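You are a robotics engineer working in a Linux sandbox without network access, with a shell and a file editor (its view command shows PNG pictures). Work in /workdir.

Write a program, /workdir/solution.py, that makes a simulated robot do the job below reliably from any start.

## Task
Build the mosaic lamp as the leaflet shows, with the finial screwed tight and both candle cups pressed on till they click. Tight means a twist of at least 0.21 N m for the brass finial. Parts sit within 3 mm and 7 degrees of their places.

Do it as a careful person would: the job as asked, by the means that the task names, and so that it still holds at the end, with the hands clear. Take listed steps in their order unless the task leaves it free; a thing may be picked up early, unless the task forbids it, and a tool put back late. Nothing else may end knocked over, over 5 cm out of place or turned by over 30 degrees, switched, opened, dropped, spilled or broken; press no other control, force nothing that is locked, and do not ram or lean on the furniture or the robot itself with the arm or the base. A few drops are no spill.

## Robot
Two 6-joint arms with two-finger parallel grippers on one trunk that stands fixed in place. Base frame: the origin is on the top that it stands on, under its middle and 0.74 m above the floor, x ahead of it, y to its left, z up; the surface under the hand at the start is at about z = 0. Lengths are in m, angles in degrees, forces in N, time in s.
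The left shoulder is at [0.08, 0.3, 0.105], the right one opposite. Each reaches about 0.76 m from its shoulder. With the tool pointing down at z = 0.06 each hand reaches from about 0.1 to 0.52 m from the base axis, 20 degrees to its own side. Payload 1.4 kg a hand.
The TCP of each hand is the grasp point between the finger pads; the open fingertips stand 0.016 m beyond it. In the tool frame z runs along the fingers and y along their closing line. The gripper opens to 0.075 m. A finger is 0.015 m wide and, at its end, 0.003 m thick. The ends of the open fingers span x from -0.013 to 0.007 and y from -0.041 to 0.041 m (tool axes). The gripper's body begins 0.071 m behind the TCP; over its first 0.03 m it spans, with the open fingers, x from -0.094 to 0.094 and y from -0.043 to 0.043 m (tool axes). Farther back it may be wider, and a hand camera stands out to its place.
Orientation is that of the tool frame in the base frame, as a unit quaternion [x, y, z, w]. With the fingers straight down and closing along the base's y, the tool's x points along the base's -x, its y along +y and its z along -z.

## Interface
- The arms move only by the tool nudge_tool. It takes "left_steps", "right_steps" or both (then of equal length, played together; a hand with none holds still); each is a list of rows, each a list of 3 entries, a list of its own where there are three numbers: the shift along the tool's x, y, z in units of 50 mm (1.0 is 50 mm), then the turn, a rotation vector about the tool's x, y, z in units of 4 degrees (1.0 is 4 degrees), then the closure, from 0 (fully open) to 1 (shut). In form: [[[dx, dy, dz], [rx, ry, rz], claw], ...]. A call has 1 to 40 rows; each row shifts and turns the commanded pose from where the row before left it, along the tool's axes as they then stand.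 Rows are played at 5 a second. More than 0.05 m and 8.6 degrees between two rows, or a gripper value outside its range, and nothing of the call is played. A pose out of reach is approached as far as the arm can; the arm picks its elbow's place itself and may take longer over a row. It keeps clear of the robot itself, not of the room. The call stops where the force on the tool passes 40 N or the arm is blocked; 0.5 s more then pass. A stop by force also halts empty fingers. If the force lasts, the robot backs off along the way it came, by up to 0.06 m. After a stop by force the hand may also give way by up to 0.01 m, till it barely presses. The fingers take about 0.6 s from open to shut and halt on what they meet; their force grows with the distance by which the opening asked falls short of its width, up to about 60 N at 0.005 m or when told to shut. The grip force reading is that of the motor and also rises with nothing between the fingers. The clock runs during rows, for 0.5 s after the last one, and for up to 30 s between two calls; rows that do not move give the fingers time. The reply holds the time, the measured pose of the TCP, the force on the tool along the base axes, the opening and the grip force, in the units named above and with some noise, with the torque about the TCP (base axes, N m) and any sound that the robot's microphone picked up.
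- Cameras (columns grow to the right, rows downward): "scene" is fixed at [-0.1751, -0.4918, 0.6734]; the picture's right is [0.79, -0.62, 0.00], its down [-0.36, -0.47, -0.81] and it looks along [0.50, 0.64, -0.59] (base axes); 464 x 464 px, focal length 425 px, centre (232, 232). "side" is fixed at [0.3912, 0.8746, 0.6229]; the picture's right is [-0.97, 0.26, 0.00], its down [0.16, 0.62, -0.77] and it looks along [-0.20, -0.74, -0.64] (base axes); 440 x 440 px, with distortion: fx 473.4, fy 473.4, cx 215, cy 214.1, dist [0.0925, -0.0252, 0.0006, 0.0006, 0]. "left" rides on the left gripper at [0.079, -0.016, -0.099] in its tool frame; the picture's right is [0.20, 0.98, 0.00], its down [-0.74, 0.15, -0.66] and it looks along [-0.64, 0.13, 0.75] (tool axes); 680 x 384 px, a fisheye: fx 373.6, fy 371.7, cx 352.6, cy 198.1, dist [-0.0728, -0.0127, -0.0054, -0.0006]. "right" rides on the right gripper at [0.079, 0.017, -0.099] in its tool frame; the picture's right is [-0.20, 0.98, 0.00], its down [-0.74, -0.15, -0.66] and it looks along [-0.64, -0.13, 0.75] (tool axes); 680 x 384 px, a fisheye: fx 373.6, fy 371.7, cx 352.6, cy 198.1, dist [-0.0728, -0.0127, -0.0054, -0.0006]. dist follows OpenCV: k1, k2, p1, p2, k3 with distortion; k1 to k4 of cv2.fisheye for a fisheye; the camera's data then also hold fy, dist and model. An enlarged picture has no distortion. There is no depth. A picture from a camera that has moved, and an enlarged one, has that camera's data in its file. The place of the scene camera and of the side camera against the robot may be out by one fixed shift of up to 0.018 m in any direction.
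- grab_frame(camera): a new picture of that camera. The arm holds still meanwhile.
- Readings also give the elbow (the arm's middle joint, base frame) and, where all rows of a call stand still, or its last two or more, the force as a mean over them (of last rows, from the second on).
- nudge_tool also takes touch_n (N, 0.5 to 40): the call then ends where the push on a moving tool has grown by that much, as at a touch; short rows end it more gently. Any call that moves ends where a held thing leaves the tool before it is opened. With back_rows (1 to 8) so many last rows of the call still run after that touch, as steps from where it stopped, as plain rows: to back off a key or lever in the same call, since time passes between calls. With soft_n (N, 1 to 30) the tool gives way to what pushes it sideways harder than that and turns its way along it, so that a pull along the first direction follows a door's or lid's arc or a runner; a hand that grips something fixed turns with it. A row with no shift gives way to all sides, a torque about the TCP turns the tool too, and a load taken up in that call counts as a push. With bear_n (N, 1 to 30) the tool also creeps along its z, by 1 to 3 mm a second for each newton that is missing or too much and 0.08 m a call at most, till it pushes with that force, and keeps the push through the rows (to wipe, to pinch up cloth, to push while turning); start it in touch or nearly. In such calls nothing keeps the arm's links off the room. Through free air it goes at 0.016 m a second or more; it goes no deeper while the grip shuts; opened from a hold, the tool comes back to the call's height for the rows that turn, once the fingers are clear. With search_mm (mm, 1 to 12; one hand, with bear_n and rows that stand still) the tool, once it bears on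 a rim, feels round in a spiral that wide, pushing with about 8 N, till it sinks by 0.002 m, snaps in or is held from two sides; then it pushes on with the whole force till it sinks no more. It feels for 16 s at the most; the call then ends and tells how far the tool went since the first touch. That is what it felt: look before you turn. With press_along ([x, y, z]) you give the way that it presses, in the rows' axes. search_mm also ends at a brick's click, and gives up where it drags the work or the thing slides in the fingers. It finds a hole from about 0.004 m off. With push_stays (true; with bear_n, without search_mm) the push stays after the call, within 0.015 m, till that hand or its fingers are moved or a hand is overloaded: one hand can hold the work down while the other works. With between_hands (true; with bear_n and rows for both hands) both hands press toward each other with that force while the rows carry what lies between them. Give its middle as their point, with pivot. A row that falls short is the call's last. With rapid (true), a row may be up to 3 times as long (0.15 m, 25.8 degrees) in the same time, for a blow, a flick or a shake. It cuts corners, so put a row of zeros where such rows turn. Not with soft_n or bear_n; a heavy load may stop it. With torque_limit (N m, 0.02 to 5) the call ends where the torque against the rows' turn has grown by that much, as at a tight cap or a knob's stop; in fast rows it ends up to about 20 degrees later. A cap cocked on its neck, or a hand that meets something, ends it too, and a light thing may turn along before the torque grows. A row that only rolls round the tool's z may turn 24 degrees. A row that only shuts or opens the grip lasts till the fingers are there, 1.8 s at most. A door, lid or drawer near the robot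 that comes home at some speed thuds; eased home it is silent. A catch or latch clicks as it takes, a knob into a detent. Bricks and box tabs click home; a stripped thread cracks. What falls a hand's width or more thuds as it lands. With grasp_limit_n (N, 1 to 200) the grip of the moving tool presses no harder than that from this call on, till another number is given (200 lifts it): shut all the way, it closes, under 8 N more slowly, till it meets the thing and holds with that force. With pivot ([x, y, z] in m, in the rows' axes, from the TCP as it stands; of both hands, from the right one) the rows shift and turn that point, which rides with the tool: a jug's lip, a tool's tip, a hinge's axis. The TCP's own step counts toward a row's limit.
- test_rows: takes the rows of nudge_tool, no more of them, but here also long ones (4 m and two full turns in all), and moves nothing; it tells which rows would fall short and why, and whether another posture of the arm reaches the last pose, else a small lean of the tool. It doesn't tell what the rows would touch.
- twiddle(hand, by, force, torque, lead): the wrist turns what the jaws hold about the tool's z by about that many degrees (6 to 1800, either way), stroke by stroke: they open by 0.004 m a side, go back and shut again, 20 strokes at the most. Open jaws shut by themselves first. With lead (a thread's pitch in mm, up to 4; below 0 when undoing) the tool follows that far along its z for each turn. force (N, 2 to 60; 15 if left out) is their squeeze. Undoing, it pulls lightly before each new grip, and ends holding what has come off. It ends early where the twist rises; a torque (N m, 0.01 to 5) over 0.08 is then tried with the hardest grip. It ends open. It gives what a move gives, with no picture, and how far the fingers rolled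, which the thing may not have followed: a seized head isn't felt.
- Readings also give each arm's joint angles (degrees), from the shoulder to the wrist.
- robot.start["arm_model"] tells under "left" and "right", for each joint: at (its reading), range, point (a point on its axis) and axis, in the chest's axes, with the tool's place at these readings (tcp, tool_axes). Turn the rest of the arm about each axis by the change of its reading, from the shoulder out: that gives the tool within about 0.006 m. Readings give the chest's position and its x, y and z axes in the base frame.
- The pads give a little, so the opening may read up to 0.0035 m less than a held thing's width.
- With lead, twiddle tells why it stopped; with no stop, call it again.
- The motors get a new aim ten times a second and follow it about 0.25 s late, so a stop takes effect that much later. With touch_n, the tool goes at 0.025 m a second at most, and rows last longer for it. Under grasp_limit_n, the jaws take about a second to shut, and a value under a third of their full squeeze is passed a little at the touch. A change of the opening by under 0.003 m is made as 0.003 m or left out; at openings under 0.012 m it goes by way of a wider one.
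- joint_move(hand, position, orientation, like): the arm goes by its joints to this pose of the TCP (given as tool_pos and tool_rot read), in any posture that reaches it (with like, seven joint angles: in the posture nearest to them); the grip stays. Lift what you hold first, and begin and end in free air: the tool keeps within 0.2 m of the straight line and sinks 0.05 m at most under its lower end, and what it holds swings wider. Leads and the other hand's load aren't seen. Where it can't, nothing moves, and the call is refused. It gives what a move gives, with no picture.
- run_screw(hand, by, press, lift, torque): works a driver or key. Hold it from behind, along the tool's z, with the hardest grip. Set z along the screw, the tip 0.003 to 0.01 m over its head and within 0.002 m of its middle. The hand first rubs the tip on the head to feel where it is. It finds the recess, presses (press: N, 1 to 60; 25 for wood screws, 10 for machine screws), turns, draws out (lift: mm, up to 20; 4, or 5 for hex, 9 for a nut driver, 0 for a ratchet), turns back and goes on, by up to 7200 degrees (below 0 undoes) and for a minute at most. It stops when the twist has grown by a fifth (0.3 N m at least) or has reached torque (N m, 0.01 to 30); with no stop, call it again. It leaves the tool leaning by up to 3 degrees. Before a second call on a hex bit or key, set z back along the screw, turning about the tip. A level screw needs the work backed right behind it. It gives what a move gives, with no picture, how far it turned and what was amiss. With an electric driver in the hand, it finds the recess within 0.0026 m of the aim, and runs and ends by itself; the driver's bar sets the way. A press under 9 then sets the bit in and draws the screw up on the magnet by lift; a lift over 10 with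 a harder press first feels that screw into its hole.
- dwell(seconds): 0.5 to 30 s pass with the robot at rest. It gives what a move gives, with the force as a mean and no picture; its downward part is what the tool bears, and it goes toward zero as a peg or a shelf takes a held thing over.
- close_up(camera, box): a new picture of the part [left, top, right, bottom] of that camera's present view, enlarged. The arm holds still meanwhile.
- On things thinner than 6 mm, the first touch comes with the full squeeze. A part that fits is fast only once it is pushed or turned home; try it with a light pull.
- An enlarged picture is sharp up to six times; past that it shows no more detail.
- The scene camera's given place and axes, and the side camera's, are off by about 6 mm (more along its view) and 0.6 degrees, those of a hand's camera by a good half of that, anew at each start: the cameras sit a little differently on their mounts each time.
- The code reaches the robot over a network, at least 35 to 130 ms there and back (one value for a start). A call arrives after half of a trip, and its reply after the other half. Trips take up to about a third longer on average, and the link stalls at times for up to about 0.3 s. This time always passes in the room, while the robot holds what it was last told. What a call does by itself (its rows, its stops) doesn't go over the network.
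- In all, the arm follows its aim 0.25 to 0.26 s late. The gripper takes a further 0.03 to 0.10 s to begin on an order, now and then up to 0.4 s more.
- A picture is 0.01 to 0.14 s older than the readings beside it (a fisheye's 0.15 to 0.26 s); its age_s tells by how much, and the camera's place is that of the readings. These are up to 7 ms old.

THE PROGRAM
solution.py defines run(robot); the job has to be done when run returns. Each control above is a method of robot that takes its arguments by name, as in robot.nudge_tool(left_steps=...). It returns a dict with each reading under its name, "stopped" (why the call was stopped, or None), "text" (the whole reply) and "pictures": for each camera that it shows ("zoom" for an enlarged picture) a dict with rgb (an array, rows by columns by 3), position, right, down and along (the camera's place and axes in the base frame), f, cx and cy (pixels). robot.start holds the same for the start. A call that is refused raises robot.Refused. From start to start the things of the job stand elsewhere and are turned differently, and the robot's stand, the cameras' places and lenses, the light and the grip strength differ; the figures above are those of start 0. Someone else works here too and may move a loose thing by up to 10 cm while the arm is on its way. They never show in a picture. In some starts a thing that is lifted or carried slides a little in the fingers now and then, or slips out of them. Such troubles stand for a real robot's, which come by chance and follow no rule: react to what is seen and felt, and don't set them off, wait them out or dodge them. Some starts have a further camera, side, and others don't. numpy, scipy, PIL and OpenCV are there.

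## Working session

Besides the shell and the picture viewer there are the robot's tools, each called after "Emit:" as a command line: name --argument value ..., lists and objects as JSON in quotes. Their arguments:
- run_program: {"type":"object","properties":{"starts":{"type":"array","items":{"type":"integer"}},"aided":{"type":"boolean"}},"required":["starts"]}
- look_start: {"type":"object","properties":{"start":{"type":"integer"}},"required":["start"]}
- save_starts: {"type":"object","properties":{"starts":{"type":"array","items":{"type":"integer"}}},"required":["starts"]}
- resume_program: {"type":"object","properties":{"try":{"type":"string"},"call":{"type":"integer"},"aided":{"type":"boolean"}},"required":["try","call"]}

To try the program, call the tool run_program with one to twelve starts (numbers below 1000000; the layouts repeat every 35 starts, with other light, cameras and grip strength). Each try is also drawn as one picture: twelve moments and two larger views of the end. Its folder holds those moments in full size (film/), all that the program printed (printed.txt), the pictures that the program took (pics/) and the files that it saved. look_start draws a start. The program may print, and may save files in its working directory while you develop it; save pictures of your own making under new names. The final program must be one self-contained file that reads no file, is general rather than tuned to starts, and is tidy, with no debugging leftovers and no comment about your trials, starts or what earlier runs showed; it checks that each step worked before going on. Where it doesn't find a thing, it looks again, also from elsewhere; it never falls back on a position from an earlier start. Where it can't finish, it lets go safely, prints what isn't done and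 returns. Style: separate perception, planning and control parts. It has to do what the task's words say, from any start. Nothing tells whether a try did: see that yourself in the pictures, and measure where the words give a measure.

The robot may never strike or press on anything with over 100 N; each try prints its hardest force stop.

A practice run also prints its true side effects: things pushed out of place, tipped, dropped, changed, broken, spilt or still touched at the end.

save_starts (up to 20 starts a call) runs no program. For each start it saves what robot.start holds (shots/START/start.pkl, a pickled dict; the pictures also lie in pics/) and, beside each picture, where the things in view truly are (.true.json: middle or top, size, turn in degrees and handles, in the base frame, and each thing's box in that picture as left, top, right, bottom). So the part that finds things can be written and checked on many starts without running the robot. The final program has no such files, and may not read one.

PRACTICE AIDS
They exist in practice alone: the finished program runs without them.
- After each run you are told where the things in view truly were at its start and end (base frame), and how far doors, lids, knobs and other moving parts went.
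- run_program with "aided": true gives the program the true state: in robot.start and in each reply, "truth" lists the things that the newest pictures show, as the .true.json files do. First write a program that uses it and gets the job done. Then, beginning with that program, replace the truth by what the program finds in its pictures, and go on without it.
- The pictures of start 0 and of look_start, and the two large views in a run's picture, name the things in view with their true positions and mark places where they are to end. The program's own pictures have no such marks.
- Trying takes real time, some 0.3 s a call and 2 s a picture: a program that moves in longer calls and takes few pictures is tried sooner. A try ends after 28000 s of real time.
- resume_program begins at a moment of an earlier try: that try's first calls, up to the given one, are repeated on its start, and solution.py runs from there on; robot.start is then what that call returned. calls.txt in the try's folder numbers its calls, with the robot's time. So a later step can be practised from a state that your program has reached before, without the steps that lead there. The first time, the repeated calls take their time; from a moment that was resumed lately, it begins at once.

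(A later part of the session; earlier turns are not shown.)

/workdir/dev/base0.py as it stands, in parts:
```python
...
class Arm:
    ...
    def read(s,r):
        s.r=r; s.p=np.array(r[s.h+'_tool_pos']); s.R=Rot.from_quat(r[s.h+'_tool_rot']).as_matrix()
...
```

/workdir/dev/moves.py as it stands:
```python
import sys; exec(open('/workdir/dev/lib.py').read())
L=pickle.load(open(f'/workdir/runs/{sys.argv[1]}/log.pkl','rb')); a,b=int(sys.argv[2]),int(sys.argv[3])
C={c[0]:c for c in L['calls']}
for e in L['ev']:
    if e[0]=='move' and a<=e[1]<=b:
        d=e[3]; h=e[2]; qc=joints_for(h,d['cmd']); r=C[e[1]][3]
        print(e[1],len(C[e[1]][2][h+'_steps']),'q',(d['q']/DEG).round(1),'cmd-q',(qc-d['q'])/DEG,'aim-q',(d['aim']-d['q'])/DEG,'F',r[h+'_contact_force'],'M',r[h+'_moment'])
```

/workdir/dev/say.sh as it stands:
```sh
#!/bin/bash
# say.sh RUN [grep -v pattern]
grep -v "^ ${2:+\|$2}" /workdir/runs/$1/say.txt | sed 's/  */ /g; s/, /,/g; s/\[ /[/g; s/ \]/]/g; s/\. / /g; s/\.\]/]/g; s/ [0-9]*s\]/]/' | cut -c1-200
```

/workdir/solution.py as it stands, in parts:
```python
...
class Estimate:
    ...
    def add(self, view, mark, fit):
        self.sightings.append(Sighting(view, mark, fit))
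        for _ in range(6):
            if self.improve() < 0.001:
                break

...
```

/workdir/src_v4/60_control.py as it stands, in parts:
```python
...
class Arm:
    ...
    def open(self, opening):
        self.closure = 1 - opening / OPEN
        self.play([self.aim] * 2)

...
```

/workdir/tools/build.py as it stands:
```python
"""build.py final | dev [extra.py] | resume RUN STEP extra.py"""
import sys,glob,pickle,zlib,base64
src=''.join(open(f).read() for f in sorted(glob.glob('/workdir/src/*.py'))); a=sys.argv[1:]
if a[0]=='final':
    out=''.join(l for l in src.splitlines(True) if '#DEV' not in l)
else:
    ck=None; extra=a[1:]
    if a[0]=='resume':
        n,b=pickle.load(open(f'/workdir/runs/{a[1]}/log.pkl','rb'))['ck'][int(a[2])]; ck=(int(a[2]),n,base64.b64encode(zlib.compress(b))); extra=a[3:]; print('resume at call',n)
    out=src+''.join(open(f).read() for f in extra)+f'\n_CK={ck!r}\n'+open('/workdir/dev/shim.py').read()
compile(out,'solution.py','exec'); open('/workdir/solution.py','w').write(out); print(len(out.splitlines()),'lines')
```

Emit:
run_program --starts '[135,136,137,138,139,140,141,142,144,145,147,149]' --aided true

```text
start 135: the program ran to its end; ended at 1005 s after 550 calls; force stops 0; side effects: none; picture: runs/019_start135/film.png
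truly, at the start (base frame, m): brass bell middle [0.335, 0.27, 0.02], turned -90.0 degrees; blue eye bead middle [0.185, 0.19, 0.021], turned -90.0 degrees; brass collar middle [0.335, 0.11, 0.01], turned -90.0 degrees; two-armed bracket middle [0.26, 0.195, 0.016], turned -90.0 degrees; red bead middle [0.185, 0.275, 0.016], turned -90.0 degrees; votive candle middle [0.26, -0.281, 0.02], turned 153.0 degrees; mosaic shade middle [0.327, -0.278, 0.039], turned -87.0 degrees; votive candle middle [0.251, -0.392, 0.02], turned -87.0 degrees; mosaic shade middle [0.333, -0.388, 0.039], turned -87.0 degrees; brass finial middle [0.185, 0.11, 0.024], turned 90.0 degrees; candle cup middle [0.166, -0.286, 0.018], turned 93.0 degrees; candle cup middle [0.171, -0.396, 0.018], turned 93.0 degrees; yellow t-shirt middle [0.335, 0.434, 0.035], its own corners (two of the hem, then the upper outer ends) [[0.356, 0.344, 0.014], [0.369, 0.429, 0.002], [0.407, 0.504, 0.001], [0.245, 0.395, 0.004]], the middle of its top edge [0.294, 0.52, 0.004], 22% lying open; green shade tray middle [0.25, -0.337, 0.007], turned -87.0 degrees; green stem tray middle [0.26, 0.195, 0.007], turned -90.0 degrees; lamp foot middle [0.285, -0.07, 0.08], turned -90.0 degrees
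truly, at the end (base frame, m): brass bell middle [0.285, -0.07, 0.046], turned -169.0 degrees; blue eye bead middle [0.286, -0.07, 0.079], turned -130.0 degrees; brass collar middle [0.286, -0.07, 0.102], turned -79.0 degrees; two-armed bracket middle [0.285, -0.07, 0.12], turned -90.0 degrees; red bead middle [0.286, -0.07, 0.136], turned -130.0 degrees; votive candle middle [0.284, -0.15, 0.153], turned -166.0 degrees; mosaic shade middle [0.285, 0.009, 0.175], turned -57.0 degrees; votive candle middle [0.284, 0.01, 0.153], turned -27.0 degrees; mosaic shade middle [0.284, -0.15, 0.175], turned -6.0 degrees; brass finial middle [0.285, -0.07, 0.167], turned 44.0 degrees; candle cup middle [0.284, -0.15, 0.133], turned -8.0 degrees; candle cup middle [0.286, 0.01, 0.133], turned -117.0 degrees; green shade tray middle [0.25, -0.337, 0.007], turned -87.0 degrees; yellow t-shirt middle [0.335, 0.434, 0.035], its own corners (two of the hem, then the upper outer ends) [[0.356, 0.344, 0.014], [0.369, 0.429, 0.002], [0.407, 0.504, 0.001], [0.245, 0.395, 0.004]], the middle of its top edge [0.294, 0.52, 0.004], 22% lying open; orange napkin middle [0.319, -0.567, 0.018], its own corners [[0.327, -0.548, 0.001], [0.421, -0.593, 0.001], [0.231, -0.557, 0.04], [0.183, -0.553, 0.001]], 22% lying open; green stem tray middle [0.26, 0.195, 0.007], turned -90.0 degrees
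The lamp is built.
[549 1000s] placed 1 [-0.5  0.1 -0.6  0.2  0.1  0. ] [285, 9, 140, -57, 0] | real 1949 s

start 136: the program ran to its end; ended at 1046 s after 569 calls; force stops 0; side effects: none; picture: runs/019_start136/film.png
truly, at the start (base frame, m): brass bell middle [0.335, 0.27, 0.02], turned -90.0 degrees; blue eye bead middle [0.185, 0.19, 0.021], turned -90.0 degrees; brass collar middle [0.335, 0.11, 0.01], turned -90.0 degrees; two-armed bracket middle [0.26, 0.195, 0.016], turned -90.0 degrees; red bead middle [0.185, 0.275, 0.016], turned -90.0 degrees; votive candle middle [0.258, -0.28, 0.02], turned -90.0 degrees; mosaic shade middle [0.34, -0.28, 0.039], turned -90.0 degrees; votive candle middle [0.263, -0.356, 0.02], turned 83.0 degrees; mosaic shade middle [0.34, -0.39, 0.039], turned -90.0 degrees; brass finial middle [0.185, 0.11, 0.024], turned 90.0 degrees; candle cup middle [0.178, -0.28, 0.018], turned 90.0 degrees; candle cup middle [0.178, -0.39, 0.018], turned 90.0 degrees; yellow t-shirt middle [0.335, 0.434, 0.035], its own corners (two of the hem, then the upper outer ends) [[0.356, 0.344, 0.014], [0.369, 0.429, 0.002], [0.407, 0.504, 0.001], [0.245, 0.395, 0.004]], the middle of its top edge [0.294, 0.52, 0.004], 22% lying open; green shade tray middle [0.26, -0.335, 0.007], turned -90.0 degrees; green stem tray middle [0.26, 0.195, 0.007], turned -90.0 degrees; lamp foot middle [0.285, -0.07, 0.08], turned -90.0 degrees
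truly, at the end (base frame, m): brass bell middle [0.286, -0.07, 0.046], turned -169.0 degrees; blue eye bead middle [0.286, -0.07, 0.079], turned -130.0 degrees; brass collar middle [0.284, -0.07, 0.102], turned -139.0 degrees; two-armed bracket middle [0.285, -0.07, 0.12], turned -91.0 degrees; red bead middle [0.286, -0.07, 0.136], turned -120.0 degrees; votive candle middle [0.285, 0.01, 0.153], turned 10.0 degrees; mosaic shade middle [0.284, 0.009, 0.175], turned -70.0 degrees; votive candle middle [0.283, -0.15, 0.153], turned 152.0 degrees; mosaic shade middle [0.283, -0.15, 0.175], turned 0.0 degrees; brass finial middle [0.285, -0.07, 0.167], turned 48.0 degrees; candle cup middle [0.284, -0.15, 0.133], turned -81.0 degrees; candle cup middle [0.286, 0.01, 0.133], turned -114.0 degrees; green shade tray middle [0.26, -0.335, 0.007], turned -90.0 degrees; yellow t-shirt middle [0.335, 0.434, 0.035], its own corners (two of the hem, then the upper outer ends) [[0.356, 0.344, 0.014], [0.369, 0.429, 0.002], [0.407, 0.504, 0.001], [0.245, 0.395, 0.004]], the middle of its top edge [0.294, 0.52, 0.004], 22% lying open; orange napkin middle [0.319, -0.567, 0.018], its own corners [[0.327, -0.548, 0.001], [0.421, -0.593, 0.001], [0.231, -0.557, 0.04], [0.183, -0.553, 0.001]], 22% lying open; green stem tray middle [0.26, 0.195, 0.007], turned -90.0 degrees
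Attempt 1 at the collar failed: the fingers did not close on the collar.
The lamp is built.
[568 1041s] placed 1 [-0.2 -0.3 -0.5  0.4 -0.3 -0. ] [284, 9, 140, -70, 0] | real 2026 s

start 137: the program ran to its end; ended at 1001 s after 541 calls; force stops 0; side effects: none; picture: runs/019_start137/film.png
truly, at the start (base frame, m): brass bell middle [0.335, 0.27, 0.02], turned -90.0 degrees; blue eye bead middle [0.185, 0.19, 0.021], turned -90.0 degrees; brass collar middle [0.335, 0.11, 0.01], turned -90.0 degrees; two-armed bracket middle [0.26, 0.195, 0.016], turned -90.0 degrees; red bead middle [0.185, 0.275, 0.016], turned -90.0 degrees; votive candle middle [0.24, -0.312, 0.02], turned 91.0 degrees; mosaic shade middle [0.33, -0.285, 0.039], turned -92.0 degrees; votive candle middle [0.245, -0.393, 0.02], turned -92.0 degrees; mosaic shade middle [0.327, -0.395, 0.039], turned -92.0 degrees; brass finial middle [0.185, 0.11, 0.024], turned 90.0 degrees; candle cup middle [0.168, -0.28, 0.018], turned 88.0 degrees; candle cup middle [0.165, -0.39, 0.018], turned 88.0 degrees; yellow t-shirt middle [0.335, 0.434, 0.035], its own corners (two of the hem, then the upper outer ends) [[0.356, 0.344, 0.014], [0.369, 0.429, 0.002], [0.407, 0.504, 0.001], [0.245, 0.395, 0.004]], the middle of its top edge [0.294, 0.52, 0.004], 22% lying open; green shade tray middle [0.249, -0.338, 0.007], turned -92.0 degrees; green stem tray middle [0.26, 0.195, 0.007], turned -90.0 degrees; lamp foot middle [0.285, -0.07, 0.08], turned -90.0 degrees
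truly, at the end (base frame, m): brass bell middle [0.284, -0.07, 0.046], turned -169.0 degrees; blue eye bead middle [0.285, -0.07, 0.079], turned 11.0 degrees; brass collar middle [0.286, -0.07, 0.102], turned -99.0 degrees; two-armed bracket middle [0.285, -0.07, 0.12], turned -90.0 degrees; red bead middle [0.284, -0.071, 0.136], turned 50.0 degrees; votive candle middle [0.283, -0.15, 0.153], turned 73.0 degrees; mosaic shade middle [0.284, 0.01, 0.175], turned -61.0 degrees; votive candle middle [0.284, 0.01, 0.153], turned -31.0 degrees; mosaic shade middle [0.284, -0.15, 0.175], turned -10.0 degrees; brass finial middle [0.285, -0.07, 0.167], turned 49.0 degrees; candle cup middle [0.284, -0.15, 0.133], turned -70.0 degrees; candle cup middle [0.285, 0.01, 0.133], turned -111.0 degrees; green shade tray middle [0.249, -0.338, 0.007], turned -92.0 degrees; yellow t-shirt middle [0.335, 0.434, 0.035], its own corners (two of the hem, then the upper outer ends) [[0.356, 0.344, 0.014], [0.369, 0.429, 0.002], [0.407, 0.504, 0.001], [0.245, 0.395, 0.004]], the middle of its top edge [0.294, 0.52, 0.004], 22% lying open; orange napkin middle [0.319, -0.567, 0.018], its own corners [[0.327, -0.548, 0.001], [0.421, -0.593, 0.001], [0.231, -0.557, 0.04], [0.183, -0.553, 0.001]], 22% lying open; green stem tray middle [0.26, 0.195, 0.007], turned -90.0 degrees
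The lamp is built.
[540 996s] placed 1 [-0.1  0.4 -0.5  0.1 -0.1 -0. ] [284, 10, 140, -61, 0] | real 1908 s

start 138: the program ran to its end; ended at 1046 s after 545 calls; force stops 0; side effects: none; picture: runs/019_start138/film.png
truly, at the start (base frame, m): brass bell middle [0.335, 0.27, 0.02], turned -90.0 degrees; blue eye bead middle [0.185, 0.19, 0.021], turned -90.0 degrees; brass collar middle [0.335, 0.11, 0.01], turned -90.0 degrees; two-armed bracket middle [0.26, 0.195, 0.016], turned -90.0 degrees; red bead middle [0.185, 0.275, 0.016], turned -90.0 degrees; votive candle middle [0.248, -0.309, 0.02], turned -137.0 degrees; mosaic shade middle [0.333, -0.279, 0.039], turned -92.0 degrees; votive candle middle [0.246, -0.386, 0.02], turned -92.0 degrees; mosaic shade middle [0.328, -0.389, 0.039], turned -92.0 degrees; brass finial middle [0.185, 0.11, 0.024], turned 90.0 degrees; candle cup middle [0.171, -0.272, 0.018], turned 88.0 degrees; candle cup middle [0.166, -0.382, 0.018], turned 88.0 degrees; yellow t-shirt middle [0.335, 0.434, 0.035], its own corners (two of the hem, then the upper outer ends) [[0.356, 0.344, 0.014], [0.369, 0.429, 0.002], [0.407, 0.504, 0.001], [0.245, 0.395, 0.004]], the middle of its top edge [0.294, 0.52, 0.004], 22% lying open; green shade tray middle [0.25, -0.331, 0.007], turned -92.0 degrees; green stem tray middle [0.26, 0.195, 0.007], turned -90.0 degrees; lamp leaflet middle [0.513, -0.085, 0.133], turned -93.0 degrees
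truly, at the end (base frame, m): brass bell middle [0.284, -0.07, 0.046], turned -169.0 degrees; blue eye bead middle [0.285, -0.071, 0.079], turned 11.0 degrees; brass collar middle [0.285, -0.07, 0.102], turned -90.0 degrees; two-armed bracket middle [0.285, -0.07, 0.12], turned -90.0 degrees; red bead middle [0.286, -0.07, 0.136], turned -120.0 degrees; votive candle middle [0.284, -0.15, 0.153], turned -155.0 degrees; mosaic shade middle [0.284, 0.009, 0.175], turned -61.0 degrees; votive candle middle [0.283, 0.009, 0.153], turned -31.0 degrees; mosaic shade middle [0.284, -0.149, 0.175], turned -71.0 degrees; brass finial middle [0.285, -0.07, 0.167], turned 50.0 degrees; candle cup middle [0.285, -0.15, 0.133], turned -21.0 degrees; candle cup middle [0.285, 0.01, 0.133], turned -120.0 degrees; yellow t-shirt middle [0.335, 0.434, 0.035], its own corners (two of the hem, then the upper outer ends) [[0.356, 0.344, 0.014], [0.369, 0.429, 0.002], [0.407, 0.504, 0.001], [0.245, 0.395, 0.004]], the middle of its top edge [0.294, 0.52, 0.004], 22% lying open; green shade tray middle [0.25, -0.331, 0.007], turned -92.0 degrees; orange napkin middle [0.319, -0.567, 0.018], its own corners [[0.327, -0.548, 0.001], [0.421, -0.593, 0.001], [0.231, -0.557, 0.04], [0.183, -0.553, 0.001]], 22% lying open; green stem tray middle [0.26, 0.195, 0.007], turned -90.0 degrees
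The lamp is built.
[544 1041s] placed 1 [-0.6  0.  -0.5 -0.  -0.2 -0. ] [284, 9, 140, -61, 0] | real 1996 s

start 139: the program ran to its end; ended at 963 s after 517 calls; force stops 0; side effects: none; picture: runs/019_start139/film.png
truly, at the start (base frame, m): brass bell middle [0.335, 0.27, 0.02], turned -90.0 degrees; blue eye bead middle [0.185, 0.19, 0.021], turned -90.0 degrees; brass collar middle [0.335, 0.11, 0.01], turned -90.0 degrees; two-armed bracket middle [0.26, 0.195, 0.016], turned -90.0 degrees; red bead middle [0.185, 0.275, 0.016], turned -90.0 degrees; votive candle middle [0.273, -0.288, 0.02], turned -104.0 degrees; mosaic shade middle [0.35, -0.259, 0.039], turned -92.0 degrees; votive candle middle [0.262, -0.353, 0.02], turned 79.0 degrees; mosaic shade middle [0.346, -0.368, 0.039], turned -92.0 degrees; brass finial middle [0.185, 0.11, 0.024], turned 90.0 degrees; candle cup middle [0.188, -0.252, 0.018], turned 88.0 degrees; candle cup middle [0.184, -0.362, 0.018], turned 88.0 degrees; yellow t-shirt middle [0.335, 0.434, 0.035], its own corners (two of the hem, then the upper outer ends) [[0.356, 0.344, 0.014], [0.369, 0.429, 0.002], [0.407, 0.504, 0.001], [0.245, 0.395, 0.004]], the middle of its top edge [0.294, 0.52, 0.004], 22% lying open; green shade tray middle [0.268, -0.31, 0.007], turned -92.0 degrees; green stem tray middle [0.26, 0.195, 0.007], turned -90.0 degrees; lamp foot middle [0.285, -0.07, 0.08], turned -90.0 degrees
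truly, at the end (base frame, m): brass bell middle [0.285, -0.071, 0.046], turned 171.0 degrees; blue eye bead middle [0.285, -0.069, 0.079], turned 121.0 degrees; brass collar middle [0.284, -0.07, 0.102], turned -99.0 degrees; two-armed bracket middle [0.285, -0.07, 0.12], turned -90.0 degrees; red bead middle [0.285, -0.07, 0.136], turned 60.0 degrees; votive candle middle [0.284, 0.009, 0.153], turned -73.0 degrees; mosaic shade middle [0.286, 0.009, 0.175], turned -71.0 degrees; votive candle middle [0.284, -0.151, 0.153], turned 90.0 degrees; mosaic shade middle [0.284, -0.15, 0.175], turned -10.0 degrees; brass finial middle [0.285, -0.07, 0.167], turned 47.0 degrees; candle cup middle [0.285, -0.15, 0.133], turned 178.0 degrees; candle cup middle [0.285, 0.01, 0.133], turned 119.0 degrees; yellow t-shirt middle [0.335, 0.434, 0.035], its own corners (two of the hem, then the upper outer ends) [[0.356, 0.344, 0.014], [0.369, 0.429, 0.002], [0.407, 0.504, 0.001], [0.245, 0.395, 0.004]], the middle of its top edge [0.294, 0.52, 0.004], 22% lying open; green shade tray middle [0.268, -0.31, 0.007], turned -92.0 degrees; orange napkin middle [0.319, -0.567, 0.018], its own corners [[0.327, -0.548, 0.001], [0.421, -0.593, 0.001], [0.231, -0.557, 0.04], [0.183, -0.553, 0.001]], 22% lying open; green stem tray middle [0.26, 0.195, 0.007], turned -90.0 degrees
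The lamp is built.
[516 958s] placed 1 [ 0.6 -0.4 -0.5  0.1  0.   0. ] [286, 9, 140, -71, 0] | real 1890 s

start 140: the program ran to its end; ended at 1092 s after 537 calls; force stops 0; side effects: none; picture: runs/019_start140/film.png
truly, at the start (base frame, m): brass bell middle [0.381, 0.508, 0.02], turned -87.0 degrees; blue eye bead middle [0.235, 0.42, 0.021], turned -87.0 degrees; brass collar middle [0.389, 0.348, 0.01], turned -87.0 degrees; two-armed bracket middle [0.321, 0.413, 0.016], turned -91.0 degrees; red bead middle [0.231, 0.505, 0.016], turned -87.0 degrees; votive candle middle [0.308, -0.03, 0.02], turned -90.0 degrees; mosaic shade middle [0.39, -0.03, 0.039], turned -90.0 degrees; votive candle middle [0.312, -0.099, 0.02], turned 174.0 degrees; mosaic shade middle [0.39, -0.14, 0.039], turned -90.0 degrees; brass finial middle [0.24, 0.34, 0.024], turned 93.0 degrees; candle cup middle [0.228, -0.03, 0.018], turned 90.0 degrees; candle cup middle [0.228, -0.14, 0.018], turned 90.0 degrees; orange napkin middle [0.369, -0.317, 0.018], its own corners [[0.377, -0.298, 0.001], [0.471, -0.343, 0.001], [0.281, -0.307, 0.04], [0.233, -0.303, 0.001]], 22% lying open; lamp foot middle [0.335, 0.18, 0.08], turned -90.0 degrees; green stem tray middle [0.31, 0.429, 0.007], turned -87.0 degrees; lamp leaflet middle [0.575, 0.172, 0.133], turned -94.0 degrees
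truly, at the end (base frame, m): brass bell middle [0.336, 0.18, 0.046], turned 78.0 degrees; blue eye bead middle [0.336, 0.18, 0.079], turned 91.0 degrees; brass collar middle [0.335, 0.179, 0.102], turned -103.0 degrees; two-armed bracket middle [0.335, 0.18, 0.12], turned 90.0 degrees; red bead middle [0.334, 0.179, 0.136], turned 159.0 degrees; votive candle middle [0.334, 0.26, 0.153], turned -89.0 degrees; mosaic shade middle [0.335, 0.1, 0.175], turned -110.0 degrees; votive candle middle [0.334, 0.101, 0.153], turned -155.0 degrees; mosaic shade middle [0.335, 0.26, 0.175], turned -49.0 degrees; brass finial middle [0.335, 0.18, 0.167], turned -12.0 degrees; candle cup middle [0.335, 0.26, 0.133], turned 91.0 degrees; candle cup middle [0.334, 0.1, 0.133], turned 88.0 degrees; green stem tray middle [0.31, 0.429, 0.007], turned -87.0 degrees; orange napkin middle [0.369, -0.317, 0.018], its own corners [[0.377, -0.298, 0.001], [0.471, -0.343, 0.001], [0.281, -0.307, 0.04], [0.233, -0.303, 0.001]], 22% lying open; lamp foot middle [0.335, 0.18, 0.08], turned -90.0 degrees; yellow t-shirt middle [0.385, 0.684, 0.035], its own corners (two of the hem, then the upper outer ends) [[0.406, 0.594, 0.014], [0.419, 0.679, 0.002], [0.457, 0.754, 0.001], [0.295, 0.645, 0.004]], the middle of its top edge [0.344, 0.77, 0.004], 22% lying open
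Attempt 1 at the collar failed: the part slipped out of the fingers.
The lamp is built.
[536 1088s] placed 1 [ 0.   0.1 -0.4  0.1  0.   0. ] [335, 260, 140, -49, 0] | real 2076 s

start 141: the program ran to its end; ended at 990 s after 552 calls; force stops 0; side effects: none; picture: runs/019_start141/film.png
truly, at the start (base frame, m): brass bell middle [0.385, 0.52, 0.02], turned -90.0 degrees; blue eye bead middle [0.235, 0.44, 0.021], turned -90.0 degrees; brass collar middle [0.385, 0.36, 0.01], turned -90.0 degrees; two-armed bracket middle [0.31, 0.445, 0.016], turned -90.0 degrees; red bead middle [0.235, 0.525, 0.016], turned -90.0 degrees; votive candle middle [0.29, -0.034, 0.02], turned -92.0 degrees; mosaic shade middle [0.372, -0.038, 0.039], turned -92.0 degrees; votive candle middle [0.285, -0.144, 0.02], turned -92.0 degrees; mosaic shade middle [0.367, -0.148, 0.039], turned -92.0 degrees; brass finial middle [0.235, 0.36, 0.024], turned 90.0 degrees; candle cup middle [0.21, -0.031, 0.018], turned 88.0 degrees; candle cup middle [0.206, -0.141, 0.018], turned 88.0 degrees; orange napkin middle [0.369, -0.317, 0.018], its own corners [[0.377, -0.298, 0.001], [0.471, -0.343, 0.001], [0.281, -0.307, 0.04], [0.233, -0.303, 0.001]], 22% lying open; lamp foot middle [0.335, 0.18, 0.08], turned -90.0 degrees; lamp leaflet middle [0.57, 0.205, 0.133], turned -86.0 degrees; green stem tray middle [0.31, 0.445, 0.007], turned -90.0 degrees
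truly, at the end (base frame, m): brass bell middle [0.335, 0.179, 0.046], turned 90.0 degrees; blue eye bead middle [0.334, 0.18, 0.079], turned -149.0 degrees; brass collar middle [0.335, 0.18, 0.102], turned -101.0 degrees; two-armed bracket middle [0.335, 0.18, 0.12], turned 90.0 degrees; red bead middle [0.335, 0.18, 0.136], turned 180.0 degrees; votive candle middle [0.335, 0.26, 0.153], turned -92.0 degrees; mosaic shade middle [0.334, 0.1, 0.175], turned -102.0 degrees; mosaic shade middle [0.336, 0.26, 0.175], turned -51.0 degrees; brass finial middle [0.335, 0.18, 0.167], turned 74.0 degrees; candle cup middle [0.335, 0.26, 0.133], turned 121.0 degrees; candle cup middle [0.334, 0.1, 0.133], turned 78.0 degrees; green stem tray middle [0.31, 0.445, 0.007], turned -90.0 degrees; orange napkin middle [0.369, -0.317, 0.018], its own corners [[0.377, -0.298, 0.001], [0.471, -0.343, 0.001], [0.281, -0.307, 0.04], [0.233, -0.303, 0.001]], 22% lying open; lamp foot middle [0.335, 0.18, 0.08], turned -90.0 degrees; yellow t-shirt middle [0.385, 0.684, 0.035], its own corners (two of the hem, then the upper outer ends) [[0.406, 0.594, 0.014], [0.419, 0.679, 0.002], [0.457, 0.754, 0.001], [0.295, 0.645, 0.004]], the middle of its top edge [0.344, 0.77, 0.004], 22% lying open; green shade tray middle [0.29, -0.089, 0.007], turned -92.0 degrees
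Attempt 1 at the collar failed: the fingers did not close on the collar.
The lamp is built.
[551 986s] placed 1 [ 0.4  0.9 -0.2  0.1  0.1  0. ] [336, 260, 140, -51, 0] | real 1939 s

start 142: the program ran to its end; ended at 1055 s after 496 calls; force stops 0; side effects: none; picture: runs/019_start142/film.png
truly, at the start (base frame, m): brass bell middle [0.385, 0.52, 0.02], turned -90.0 degrees; blue eye bead middle [0.235, 0.44, 0.021], turned -90.0 degrees; brass collar middle [0.385, 0.36, 0.01], turned -90.0 degrees; two-armed bracket middle [0.31, 0.445, 0.016], turned -90.0 degrees; red bead middle [0.235, 0.525, 0.016], turned -90.0 degrees; votive candle middle [0.292, -0.032, 0.02], turned -87.0 degrees; mosaic shade middle [0.374, -0.029, 0.039], turned -87.0 degrees; votive candle middle [0.305, -0.102, 0.02], turned -107.0 degrees; mosaic shade middle [0.379, -0.138, 0.039], turned -87.0 degrees; brass finial middle [0.235, 0.36, 0.024], turned 90.0 degrees; candle cup middle [0.212, -0.036, 0.018], turned 93.0 degrees; candle cup middle [0.217, -0.146, 0.018], turned 93.0 degrees; orange napkin middle [0.369, -0.317, 0.018], its own corners [[0.377, -0.298, 0.001], [0.471, -0.343, 0.001], [0.281, -0.307, 0.04], [0.233, -0.303, 0.001]], 22% lying open; lamp foot middle [0.335, 0.18, 0.08], turned -90.0 degrees; lamp leaflet middle [0.555, 0.158, 0.133], turned -89.0 degrees; green stem tray middle [0.31, 0.445, 0.007], turned -90.0 degrees
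truly, at the end (base frame, m): brass bell middle [0.334, 0.179, 0.046], turned 90.0 degrees; blue eye bead middle [0.336, 0.18, 0.079], turned 90.0 degrees; brass collar middle [0.335, 0.18, 0.102], turned -120.0 degrees; two-armed bracket middle [0.335, 0.18, 0.12], turned 90.0 degrees; red bead middle [0.335, 0.179, 0.136], turned 170.0 degrees; votive candle middle [0.334, 0.261, 0.153], turned -86.0 degrees; mosaic shade middle [0.334, 0.1, 0.175], turned -96.0 degrees; votive candle middle [0.334, 0.1, 0.153], turned -85.0 degrees; mosaic shade middle [0.336, 0.26, 0.175], turned -46.0 degrees; brass finial middle [0.335, 0.18, 0.167], turned -23.0 degrees; candle cup middle [0.335, 0.26, 0.133], turned 74.0 degrees; candle cup middle [0.335, 0.1, 0.134], turned 89.0 degrees; green stem tray middle [0.31, 0.445, 0.007], turned -90.0 degrees; orange napkin middle [0.369, -0.317, 0.018], its own corners [[0.377, -0.298, 0.001], [0.471, -0.343, 0.001], [0.281, -0.307, 0.04], [0.233, -0.303, 0.001]], 22% lying open; lamp foot middle [0.335, 0.18, 0.08], turned -90.0 degrees; yellow t-shirt middle [0.385, 0.684, 0.035], its own corners (two of the hem, then the upper outer ends) [[0.406, 0.594, 0.014], [0.419, 0.679, 0.002], [0.457, 0.754, 0.001], [0.295, 0.645, 0.004]], the middle of its top edge [0.344, 0.77, 0.004], 22% lying open
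The lamp is built.
[495 1052s] placed 1 [ 0.6  0.9 -0.2 -0.1  0.  -0. ] [336, 260, 140, -46, 0] | real 2111 s

start 144: the program ran to its end; ended at 1022 s after 546 calls; force stops 0; side effects: none; picture: runs/019_start144/film.png
truly, at the start (base frame, m): brass bell middle [0.335, 0.27, 0.02], turned -90.0 degrees; blue eye bead middle [0.185, 0.19, 0.021], turned -90.0 degrees; brass collar middle [0.335, 0.11, 0.01], turned -90.0 degrees; two-armed bracket middle [0.26, 0.195, 0.016], turned -90.0 degrees; red bead middle [0.185, 0.275, 0.016], turned -90.0 degrees; votive candle middle [0.253, -0.302, 0.02], turned 31.0 degrees; mosaic shade middle [0.329, -0.284, 0.039], turned -91.0 degrees; votive candle middle [0.245, -0.392, 0.02], turned -91.0 degrees; mosaic shade middle [0.327, -0.394, 0.039], turned -91.0 degrees; brass finial middle [0.185, 0.11, 0.024], turned 90.0 degrees; candle cup middle [0.167, -0.28, 0.018], turned 89.0 degrees; candle cup middle [0.165, -0.39, 0.018], turned 89.0 degrees; yellow t-shirt middle [0.335, 0.434, 0.035], its own corners (two of the hem, then the upper outer ends) [[0.356, 0.344, 0.014], [0.369, 0.429, 0.002], [0.407, 0.504, 0.001], [0.245, 0.395, 0.004]], the middle of its top edge [0.294, 0.52, 0.004], 22% lying open; green shade tray middle [0.248, -0.337, 0.007], turned -91.0 degrees; green stem tray middle [0.26, 0.195, 0.007], turned -90.0 degrees; lamp leaflet middle [0.51, -0.085, 0.133], turned -93.0 degrees
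truly, at the end (base frame, m): brass bell middle [0.284, -0.07, 0.046], turned -170.0 degrees; blue eye bead middle [0.285, -0.07, 0.079], turned 10.0 degrees; brass collar middle [0.286, -0.07, 0.102], turned -104.0 degrees; two-armed bracket middle [0.285, -0.07, 0.12], turned -90.0 degrees; red bead middle [0.285, -0.07, 0.136], turned -123.0 degrees; votive candle middle [0.284, -0.15, 0.153], turned 23.0 degrees; mosaic shade middle [0.283, 0.01, 0.175], turned -50.0 degrees; votive candle middle [0.284, 0.01, 0.153], turned -50.0 degrees; mosaic shade middle [0.284, -0.149, 0.175], turned -70.0 degrees; brass finial middle [0.285, -0.07, 0.167], turned 37.0 degrees; candle cup middle [0.285, -0.15, 0.133], turned 80.0 degrees; candle cup middle [0.285, 0.01, 0.133], turned -119.0 degrees; yellow t-shirt middle [0.335, 0.434, 0.035], its own corners (two of the hem, then the upper outer ends) [[0.356, 0.344, 0.014], [0.369, 0.429, 0.002], [0.407, 0.504, 0.001], [0.245, 0.395, 0.004]], the middle of its top edge [0.294, 0.52, 0.004], 22% lying open; green shade tray middle [0.248, -0.337, 0.007], turned -91.0 degrees; orange napkin middle [0.319, -0.567, 0.018], its own corners [[0.327, -0.548, 0.001], [0.421, -0.593, 0.001], [0.231, -0.557, 0.04], [0.183, -0.553, 0.001]], 22% lying open; green stem tray middle [0.26, 0.195, 0.007], turned -90.0 degrees
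The lamp is built.
[545 1017s] placed 1 [-0.6  0.1 -0.5  0.1  0.   0. ] [283, 10, 140, -50, 0] | real 1930 s

start 145: the program ran to its end; ended at 995 s after 546 calls; force stops 0; side effects: none; picture: runs/019_start145/film.png
truly, at the start (base frame, m): brass bell middle [0.335, 0.27, 0.02], turned -90.0 degrees; blue eye bead middle [0.185, 0.19, 0.021], turned -90.0 degrees; brass collar middle [0.335, 0.11, 0.01], turned -90.0 degrees; two-armed bracket middle [0.26, 0.195, 0.016], turned -90.0 degrees; red bead middle [0.185, 0.275, 0.016], turned -90.0 degrees; votive candle middle [0.258, -0.28, 0.02], turned -90.0 degrees; mosaic shade middle [0.34, -0.28, 0.039], turned -90.0 degrees; votive candle middle [0.258, -0.39, 0.02], turned -90.0 degrees; mosaic shade middle [0.34, -0.39, 0.039], turned -90.0 degrees; brass finial middle [0.185, 0.11, 0.024], turned 90.0 degrees; candle cup middle [0.178, -0.28, 0.018], turned 90.0 degrees; candle cup middle [0.178, -0.39, 0.018], turned 90.0 degrees; yellow t-shirt middle [0.335, 0.434, 0.035], its own corners (two of the hem, then the upper outer ends) [[0.356, 0.344, 0.014], [0.369, 0.429, 0.002], [0.407, 0.504, 0.001], [0.245, 0.395, 0.004]], the middle of its top edge [0.294, 0.52, 0.004], 22% lying open; green shade tray middle [0.26, -0.335, 0.007], turned -90.0 degrees; green stem tray middle [0.26, 0.195, 0.007], turned -90.0 degrees; lamp foot middle [0.285, -0.07, 0.08], turned -90.0 degrees
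truly, at the end (base frame, m): brass bell middle [0.284, -0.07, 0.046], turned 170.0 degrees; blue eye bead middle [0.285, -0.07, 0.079], turned 10.0 degrees; brass collar middle [0.285, -0.071, 0.102], turned -127.0 degrees; two-armed bracket middle [0.285, -0.07, 0.12], turned -90.0 degrees; red bead middle [0.285, -0.07, 0.136], turned -119.0 degrees; votive candle middle [0.283, -0.15, 0.153], turned -49.0 degrees; mosaic shade middle [0.284, 0.01, 0.175], turned -59.0 degrees; votive candle middle [0.285, 0.009, 0.153], turned -29.0 degrees; mosaic shade middle [0.284, -0.151, 0.175], turned -69.0 degrees; brass finial middle [0.285, -0.07, 0.167], turned 35.0 degrees; candle cup middle [0.284, -0.15, 0.133], turned -169.0 degrees; candle cup middle [0.285, 0.01, 0.133], turned -119.0 degrees; yellow t-shirt middle [0.335, 0.434, 0.035], its own corners (two of the hem, then the upper outer ends) [[0.356, 0.344, 0.014], [0.369, 0.429, 0.002], [0.407, 0.504, 0.001], [0.245, 0.395, 0.004]], the middle of its top edge [0.294, 0.52, 0.004], 22% lying open; green shade tray middle [0.26, -0.335, 0.007], turned -90.0 degrees; orange napkin middle [0.319, -0.567, 0.018], its own corners [[0.327, -0.548, 0.001], [0.421, -0.593, 0.001], [0.231, -0.557, 0.04], [0.183, -0.553, 0.001]], 22% lying open; green stem tray middle [0.26, 0.195, 0.007], turned -90.0 degrees
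The lamp is built.
[545 990s] placed 1 [-0.4  0.2 -0.4  0.2  0.1  0. ] [284, 10, 140, -59, 0] | real 1876 s

start 147: the program ran to its end; ended at 1132 s after 551 calls; force stops 0; side effects: none; picture: runs/019_start147/film.png
truly, at the start (base frame, m): brass bell middle [0.385, 0.52, 0.02], turned -90.0 degrees; blue eye bead middle [0.235, 0.44, 0.021], turned -90.0 degrees; brass collar middle [0.385, 0.36, 0.01], turned -90.0 degrees; two-armed bracket middle [0.31, 0.445, 0.016], turned -90.0 degrees; red bead middle [0.235, 0.525, 0.016], turned -90.0 degrees; votive candle middle [0.303, -0.038, 0.02], turned -90.0 degrees; mosaic shade middle [0.385, -0.039, 0.039], turned -90.0 degrees; votive candle middle [0.289, -0.09, 0.02], turned -177.0 degrees; mosaic shade middle [0.384, -0.149, 0.039], turned -90.0 degrees; brass finial middle [0.235, 0.36, 0.024], turned 90.0 degrees; candle cup middle [0.223, -0.038, 0.018], turned 90.0 degrees; candle cup middle [0.222, -0.148, 0.018], turned 90.0 degrees; orange napkin middle [0.369, -0.317, 0.018], its own corners [[0.377, -0.298, 0.001], [0.471, -0.343, 0.001], [0.281, -0.307, 0.04], [0.233, -0.303, 0.001]], 22% lying open; lamp foot middle [0.335, 0.18, 0.08], turned -90.0 degrees; green stem tray middle [0.31, 0.445, 0.007], turned -90.0 degrees; lamp leaflet middle [0.551, 0.152, 0.133], turned -91.0 degrees
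truly, at the end (base frame, m): brass bell middle [0.336, 0.18, 0.046], turned 101.0 degrees; blue eye bead middle [0.335, 0.18, 0.079], turned -160.0 degrees; brass collar middle [0.335, 0.18, 0.102], turned -120.0 degrees; two-armed bracket middle [0.335, 0.18, 0.12], turned 90.0 degrees; red bead middle [0.335, 0.179, 0.136], turned 180.0 degrees; votive candle middle [0.334, 0.101, 0.153], turned -40.0 degrees; mosaic shade middle [0.334, 0.1, 0.175], turned -65.0 degrees; votive candle middle [0.335, 0.26, 0.153], turned -125.0 degrees; mosaic shade middle [0.337, 0.26, 0.175], turned -50.0 degrees; brass finial middle [0.335, 0.18, 0.167], turned -24.0 degrees; candle cup middle [0.335, 0.26, 0.133], turned 91.0 degrees; candle cup middle [0.334, 0.1, 0.133], turned 140.0 degrees; green stem tray middle [0.31, 0.445, 0.007], turned -90.0 degrees; orange napkin middle [0.369, -0.317, 0.018], its own corners [[0.377, -0.298, 0.001], [0.471, -0.343, 0.001], [0.281, -0.307, 0.04], [0.233, -0.303, 0.001]], 22% lying open; lamp foot middle [0.335, 0.18, 0.08], turned -90.0 degrees; yellow t-shirt middle [0.385, 0.684, 0.035], its own corners (two of the hem, then the upper outer ends) [[0.406, 0.594, 0.014], [0.419, 0.679, 0.002], [0.457, 0.754, 0.001], [0.295, 0.645, 0.004]], the middle of its top edge [0.344, 0.77, 0.004], 22% lying open
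Attempt 1 at the shade failed: the shade is not where it was.
The lamp is built.
[550 1128s] placed 1 [ 0.5  0.5 -0.2 -0.1  0.2  0. ] [337, 260, 140, -50, 0] | real 2107 s

start 149: the program ran to its end; ended at 1015 s after 539 calls; force stops 0; side effects: none; picture: runs/019_start149/film.png
truly, at the start (base frame, m): brass bell middle [0.335, 0.27, 0.02], turned -90.0 degrees; blue eye bead middle [0.185, 0.19, 0.021], turned -90.0 degrees; brass collar middle [0.335, 0.11, 0.01], turned -90.0 degrees; two-armed bracket middle [0.26, 0.195, 0.016], turned -90.0 degrees; red bead middle [0.185, 0.275, 0.016], turned -90.0 degrees; votive candle middle [0.258, -0.28, 0.02], turned -90.0 degrees; mosaic shade middle [0.34, -0.28, 0.039], turned -90.0 degrees; votive candle middle [0.258, -0.39, 0.02], turned -90.0 degrees; mosaic shade middle [0.34, -0.39, 0.039], turned -90.0 degrees; brass finial middle [0.185, 0.11, 0.024], turned 90.0 degrees; candle cup middle [0.178, -0.28, 0.018], turned 90.0 degrees; candle cup middle [0.178, -0.39, 0.018], turned 90.0 degrees; yellow t-shirt middle [0.335, 0.434, 0.035], its own corners (two of the hem, then the upper outer ends) [[0.356, 0.344, 0.014], [0.369, 0.429, 0.002], [0.407, 0.504, 0.001], [0.245, 0.395, 0.004]], the middle of its top edge [0.294, 0.52, 0.004], 22% lying open; green shade tray middle [0.26, -0.335, 0.007], turned -90.0 degrees; green stem tray middle [0.26, 0.195, 0.007], turned -90.0 degrees; lamp leaflet middle [0.534, -0.093, 0.133], turned -91.0 degrees
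truly, at the end (base frame, m): brass bell middle [0.284, -0.07, 0.046], turned -169.0 degrees; blue eye bead middle [0.285, -0.069, 0.079], turned 120.0 degrees; brass collar middle [0.286, -0.07, 0.102], turned -72.0 degrees; two-armed bracket middle [0.285, -0.07, 0.12], turned -90.0 degrees; red bead middle [0.285, -0.071, 0.136], turned -20.0 degrees; votive candle middle [0.284, -0.15, 0.153], turned -39.0 degrees; mosaic shade middle [0.284, 0.01, 0.175], turned -70.0 degrees; votive candle middle [0.285, 0.009, 0.153], turned -30.0 degrees; mosaic shade middle [0.284, -0.15, 0.175], turned 0.0 degrees; brass finial middle [0.285, -0.07, 0.167], turned 47.0 degrees; candle cup middle [0.285, -0.15, 0.133], turned -80.0 degrees; candle cup middle [0.285, 0.01, 0.133], turned -109.0 degrees; green shade tray middle [0.26, -0.335, 0.007], turned -90.0 degrees; yellow t-shirt middle [0.335, 0.434, 0.035], its own corners (two of the hem, then the upper outer ends) [[0.356, 0.344, 0.014], [0.369, 0.429, 0.002], [0.407, 0.504, 0.001], [0.245, 0.395, 0.004]], the middle of its top edge [0.294, 0.52, 0.004], 22% lying open; orange napkin middle [0.319, -0.567, 0.018], its own corners [[0.327, -0.548, 0.001], [0.421, -0.593, 0.001], [0.231, -0.557, 0.04], [0.183, -0.553, 0.001]], 22% lying open; green stem tray middle [0.26, 0.195, 0.007], turned -90.0 degrees
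Attempt 1 at the red bead failed: the fingers met something beside the red bead.
The lamp is built.
[538 1010s] placed 1 [-0.9  0.1 -0.6  0.2 -0.1 -0. ] [284, 10, 140, -70, 0] | real 1875 s
```

```bash
cd /workdir; for s in 136 141 149; do echo "## $s"; dev/say.sh 019_start$s "TEXT every\|confirm\|settle" | grep -B2 -A4 "TROUBLE" | cut -c1-130; done; cat > dev/t_tight.py <<'E'
import sys,os,re,numpy as np
for run in sorted(os.listdir('/workdir/runs')):
    if run[:3] not in sys.argv[1:]: continue
    S=open(f'/workdir/runs/{run}/say.txt').read().split('\n')
    tw=[(float(s.split('twist ')[1].split()[0]),float(s.split('twist ')[1].split()[2]),re.findall(r'\[(-?\d+), \d+\]',s)[:1]) for s in S if '] twist ' in s]
    if not tw: continue
    fr=np.mean([t[0] for t in tw[1:6]]); pr=[s.split('press ')[1].split()[0] for s in S if '] press ' in s]
    print(run,'friction %.2f'%fr,'n',len(tw),'net',[round(t[0]-fr,2) for t in tw[-4:]].__repr__().replace('np.float64',''),'yaw',[int(t[2][0]) for t in tw[5:] if t[2]][::3],'heard',[s.split('heard: ')[1][:12] for s in S if 'heard' in s],'N',[a for a,b in zip(pr,pr[1:]) if b=='0'])
E
python3 dev/t_tight.py 018 019
```

```text
## 136
[150] plan collar right 20 0.82 0.71
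[158] shut 0.001 [0.1 -0.4 -1.6 -0 -0.1 0.2]
[158] TROUBLE the fingers did not close on the collar [330,165,4,-89,0]
[180] found collar [333.2 162.6 9] 0.1845 [330,165,4,-89,0]
[180] plan collar left 25 0.87 0.68
[188] shut 0.0328 [-0.5 -0 -1.2 0.1 0.1 -0]
[193] raw grip [-0.3 0 0.2 0.1 0.1 -0] 0.8814 0.2926
## 141
[165] plan collar left 15 0.87 0.63
[173] shut 0.0003 [-0.9 1.2 -0.9 0.2 0.1 -0]
[173] TROUBLE the fingers did not close on the collar [371,442,4,-82,0]
[193] found collar [374.1 445.9 9.3] 0.1257 [371,442,4,-82,0]
[193] plan collar left 15 0.87 0.63
[201] shut 0.0327 [0.4 -0 -0.6 -0 -0.1 -0.1]
[206] raw grip [-0.8 0.3 0.8 -0.4 -0.4 0.1] 0.7359 1.07
## 149
[214] == step 4 red bead real 887
[222] plan red bead right 35 0.33 0.76
[230] TROUBLE the fingers met something beside the red bead [185,275,4,-90,0]
[234] plan red bead left -25 0.56 0.51
[243] shut 0.0293 [0.4 -0.5 0.4 -0 0.2 -0]
[248] raw grip [-0.1 0.1 0.3 -0.1 0 0.1] 0.7922 0.45
[248] grip [-0 0.1 0.1 -0 -0 -0] opening 0.0293
018_start17 friction 0.00 n 14 net [(0.26), (0.25), (0.34), (0.4)] yaw [59, 51, 43] heard ['snap', 'snap'] N ['18', '18']
018_start20 friction 0.03 n 20 net [(0.27), (0.29), (0.3), (0.37)] yaw [79, 71, 63, 60, 53] heard ['snap', 'snap'] N ['18', '18']
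018_start22 friction 0.02 n 19 net [(0.17), (0.2), (0.4), (0.4)] yaw [71, 64, 56, 52, 51] heard ['snap', 'snap'] N ['18', '18']
018_start23 friction 0.02 n 15 net [(0.22), (0.26), (0.3), (0.41)] yaw [62, 54, 46, 38] heard ['snap', 'snap'] N ['18', '18']
018_start27 friction 0.00 n 21 net [(0.32), (0.29), (0.3), (0.37)] yaw [72, 64, 58, 56, 53, 47] heard ['snap', 'snap'] N ['18', '18']
018_start29 friction 0.01 n 16 net [(0.23), (0.3), (0.32), (0.35)] yaw [74, 66, 59, 52] heard ['snap', 'snap'] N ['18', '18']
018_start3 friction 0.03 n 18 net [(0.28), (0.3), (0.31), (0.34)] yaw [72, 64, 55, 47, 42] heard ['snap', 'snap'] N ['18', '18']
018_start6 friction 0.02 n 18 net [(0.22), (0.25), (0.29), (0.44)] yaw [72, 64, 56, 54, 48] heard ['snap', 'snap'] N ['18', '18']
018_start8 friction 0.01 n 15 net [(0.22), (0.24), (0.37), (0.33)] yaw [61, 53, 44, 36] heard ['snap', 'snap'] N ['18', '18']
019_start135 friction 0.02 n 20 net [(0.3), (0.29), (0.31), (0.36)] yaw [68, 60, 54, 52, 49] heard ['snap', 'snap'] N ['18', '18']
019_start136 friction 0.02 n 19 net [(0.22), (0.24), (0.4), (0.32)] yaw [73, 65, 61, 55, 50] heard ['snap', 'snap'] N ['18', '18']
019_start137 friction 0.01 n 18 net [(0.23), (0.28), (0.28), (0.35)] yaw [73, 65, 58, 55, 49] heard ['snap', 'snap'] N ['18', '18']
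019_start138 friction 0.02 n 17 net [(0.18), (0.3), (0.34), (0.31)] yaw [71, 63, 55, 53] heard ['snap', 'snap'] N ['18', '18']
019_start139 friction 0.01 n 19 net [(0.21), (0.25), (0.37), (0.35)] yaw [66, 60, 52, 50, 49] heard ['snap', 'snap'] N ['18', '21']
019_start140 friction 0.01 n 15 net [(0.24), (0.29), (0.31), (0.34)] yaw [10, 3, -5, -12] heard ['snap', 'snap'] N ['18', '18']
019_start141 friction 0.04 n 17 net [(0.23), (0.37), (0.29), (0.4)] yaw [98, 90, 82, 77] heard ['snap', 'snap'] N ['18', '18']
019_start142 friction 0.02 n 19 net [(0.17), (0.36), (0.37), (0.34)] yaw [5, -2, -8, -14, -21] heard ['snap', 'snap'] N ['18', '18']
019_start144 friction 0.02 n 16 net [(0.25), (0.27), (0.39), (0.34)] yaw [64, 56, 48, 39] heard ['snap', 'snap'] N ['18', '18']
019_start145 friction 0.03 n 16 net [(0.23), (0.28), (0.33), (0.37)] yaw [61, 53, 45, 37] heard ['snap', 'snap'] N ['21', '18']
019_start147 friction 0.01 n 19 net [(0.23), (0.27), (0.4), (0.48)] yaw [0, -7, -15, -16, -22] heard ['snap', 'snap'] N ['18', '18']
019_start149 friction 0.01 n 15 net [(0.26), (0.3), (0.34), (0.46)] yaw [69, 62, 54, 47] heard ['snap', 'snap'] N ['18', '18']
```

```bash
cd /workdir && python3 dev/moves.py 019_start149 223 233 | cut -c1-170; python3 tools/build.py final && python3 - <<'E'
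import ast,re,collections
s=open('/workdir/solution.py').read(); t=ast.parse(s)
words=collections.Counter(re.findall(r'[A-Za-z_]\w*',s))
defs=set()
for n in ast.walk(t):
    if isinstance(n,(ast.FunctionDef,ast.ClassDef)): defs.add(n.name)
    elif isinstance(n,ast.Name) and isinstance(n.ctx,ast.Store): defs.add(n.id)
    elif isinstance(n,ast.Attribute) and isinstance(n.ctx,ast.Store): defs.add(n.attr)
    elif isinstance(n,ast.alias): defs.add(n.asname or n.name)
loads={n.id for n in ast.walk(t) if isinstance(n,ast.Name) and isinstance(n.ctx,ast.Load)}|{n.attr for n in ast.walk(t) if isinstance(n,ast.Attribute) and isinstance(n.ctx,ast.Load)}
print('never loaded',sorted(defs-loads))
for f in ast.walk(t):
    if isinstance(f,ast.FunctionDef):
        st={n.id for n in ast.walk(f) if isinstance(n,ast.Name) and isinstance(n.ctx,ast.Store)}|{a.arg for a in f.args.args}; ld={n.id for n in ast.walk(f) if isinstance(n,ast.Name) and isinstance(n.ctx,ast.Load)}
        if st-ld-{'_','self'}: print('unused in',f.name,st-ld-{'_','self'})
print('long',[(i+1,len(l)) for i,l in enumerate(s.split('\n')) if len(l)>100]); print('dev',re.findall(r'.*(?:dev_|dbg|DEV|truth|open\(").*',s))
E
```

```text
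223 19 q [ 44.8 -25.2  10.1  -5.4   0.3   0.2] cmd-q [ 0.36 -0.19  0.2   0.33 -0.16 -0.03] aim-q [ 0.21  0.19 -0.06  0.41 -0.34 -0.2 ] F [0.9, -0.6, 1.2] M [0.01, -0.01, 
224 30 q [ 79.2  52.  -49.2 -43.    1.    1.1] cmd-q [-0.07  0.47 -0.24  0.24  0.    0.21] aim-q [-0.22  0.28 -0.05  0.14 -0.22  0.01] F [-1.1, -1.0, -0.6] M [0.0, 0.01, 
225 1 q [ 79.1  52.  -49.2 -43.    1.    1.1] cmd-q [-0.07  0.47 -0.24  0.24  0.02  0.2 ] aim-q [-0.22  0.28 -0.05  0.14 -0.2   0.  ] F [-0.4, -1.0, -1.0] M [-0.01, 0.0, 
227 2 q [ 79.1  52.1 -48.8 -43.3   1.    1.3] cmd-q [-0.02  0.41 -0.61  0.55  0.02  0.02] aim-q [-0.17  0.22 -0.42  0.45 -0.21 -0.18] F [-0.9, 0.1, -0.3] M [0.03, 0.0, -0
228 7 q [ 79.2  51.  -35.5 -55.2   0.9   1.3] cmd-q [ 0.1   0.06 -0.34  0.28 -0.06 -0.11] aim-q [-0.05  0.17 -0.51  0.38 -0.21 -0.24] F [0.5, 1.4, 0.8] M [-0.03, -0.02, -
229 3 q [ 79.3  51.1 -35.2 -55.4   0.9   1.2] cmd-q [-0.04  0.19 -0.23  0.01 -0.15 -0.18] aim-q [-0.17  0.19 -0.19 -0.05 -0.17 -0.18] F [-0.2, -4.6, -0.6] M [-0.01, -0.02
230 4 q [ 79.1  51.1 -35.1 -55.9   0.8   1.1] cmd-q [ 0.04  0.4   0.29 -0.33 -0.16 -0.13] aim-q [-0.01  0.21  0.46 -0.38 -0.1  -0.03] F [0.6, 0.7, 0.3] M [-0.02, 0.0, 0.0
231 2 q [ 79.1  51.1 -35.1 -55.9   0.8   1.1] cmd-q [ 0.04  0.4   0.29 -0.33 -0.16 -0.13] aim-q [-0.01  0.21  0.46 -0.38 -0.1  -0.03] F [-0.7, 0.9, 0.7] M [-0.01, -0.07, 
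232 7 q [ 79.   52.2 -49.9 -42.5   0.9   1.2] cmd-q [-0.    0.61 -0.73  0.54 -0.01 -0.05] aim-q [ 0.03  0.23 -0.2   0.28 -0.04 -0.04] F [1.0, 2.3, 1.0] M [0.05, 0.01, 0.0
233 2 q [ 79.   52.7 -51.  -41.7   1.    1.2] cmd-q [-0.01  0.16  0.4  -0.26 -0.13 -0.08] aim-q [ 0.02 -0.21  0.93 -0.53 -0.17 -0.07] F [-0.3, -2.1, -0.4] M [0.01, 0.03, 
2219 lines
never loaded ['_', '__init__', 'run']
unused in edges {'eye'}
long [(332, 101), (339, 101), (342, 102), (350, 106), (351, 105), (545, 105), (611, 102), (613, 102), (964, 102), (990, 103), (1006, 101), (1013, 105), (1074, 104), (1227, 107), (1279, 101), (1286, 101), (1567, 101), (1900, 101), (1999, 105), (2004, 101), (2007, 101), (2016, 102)]
dev []
```

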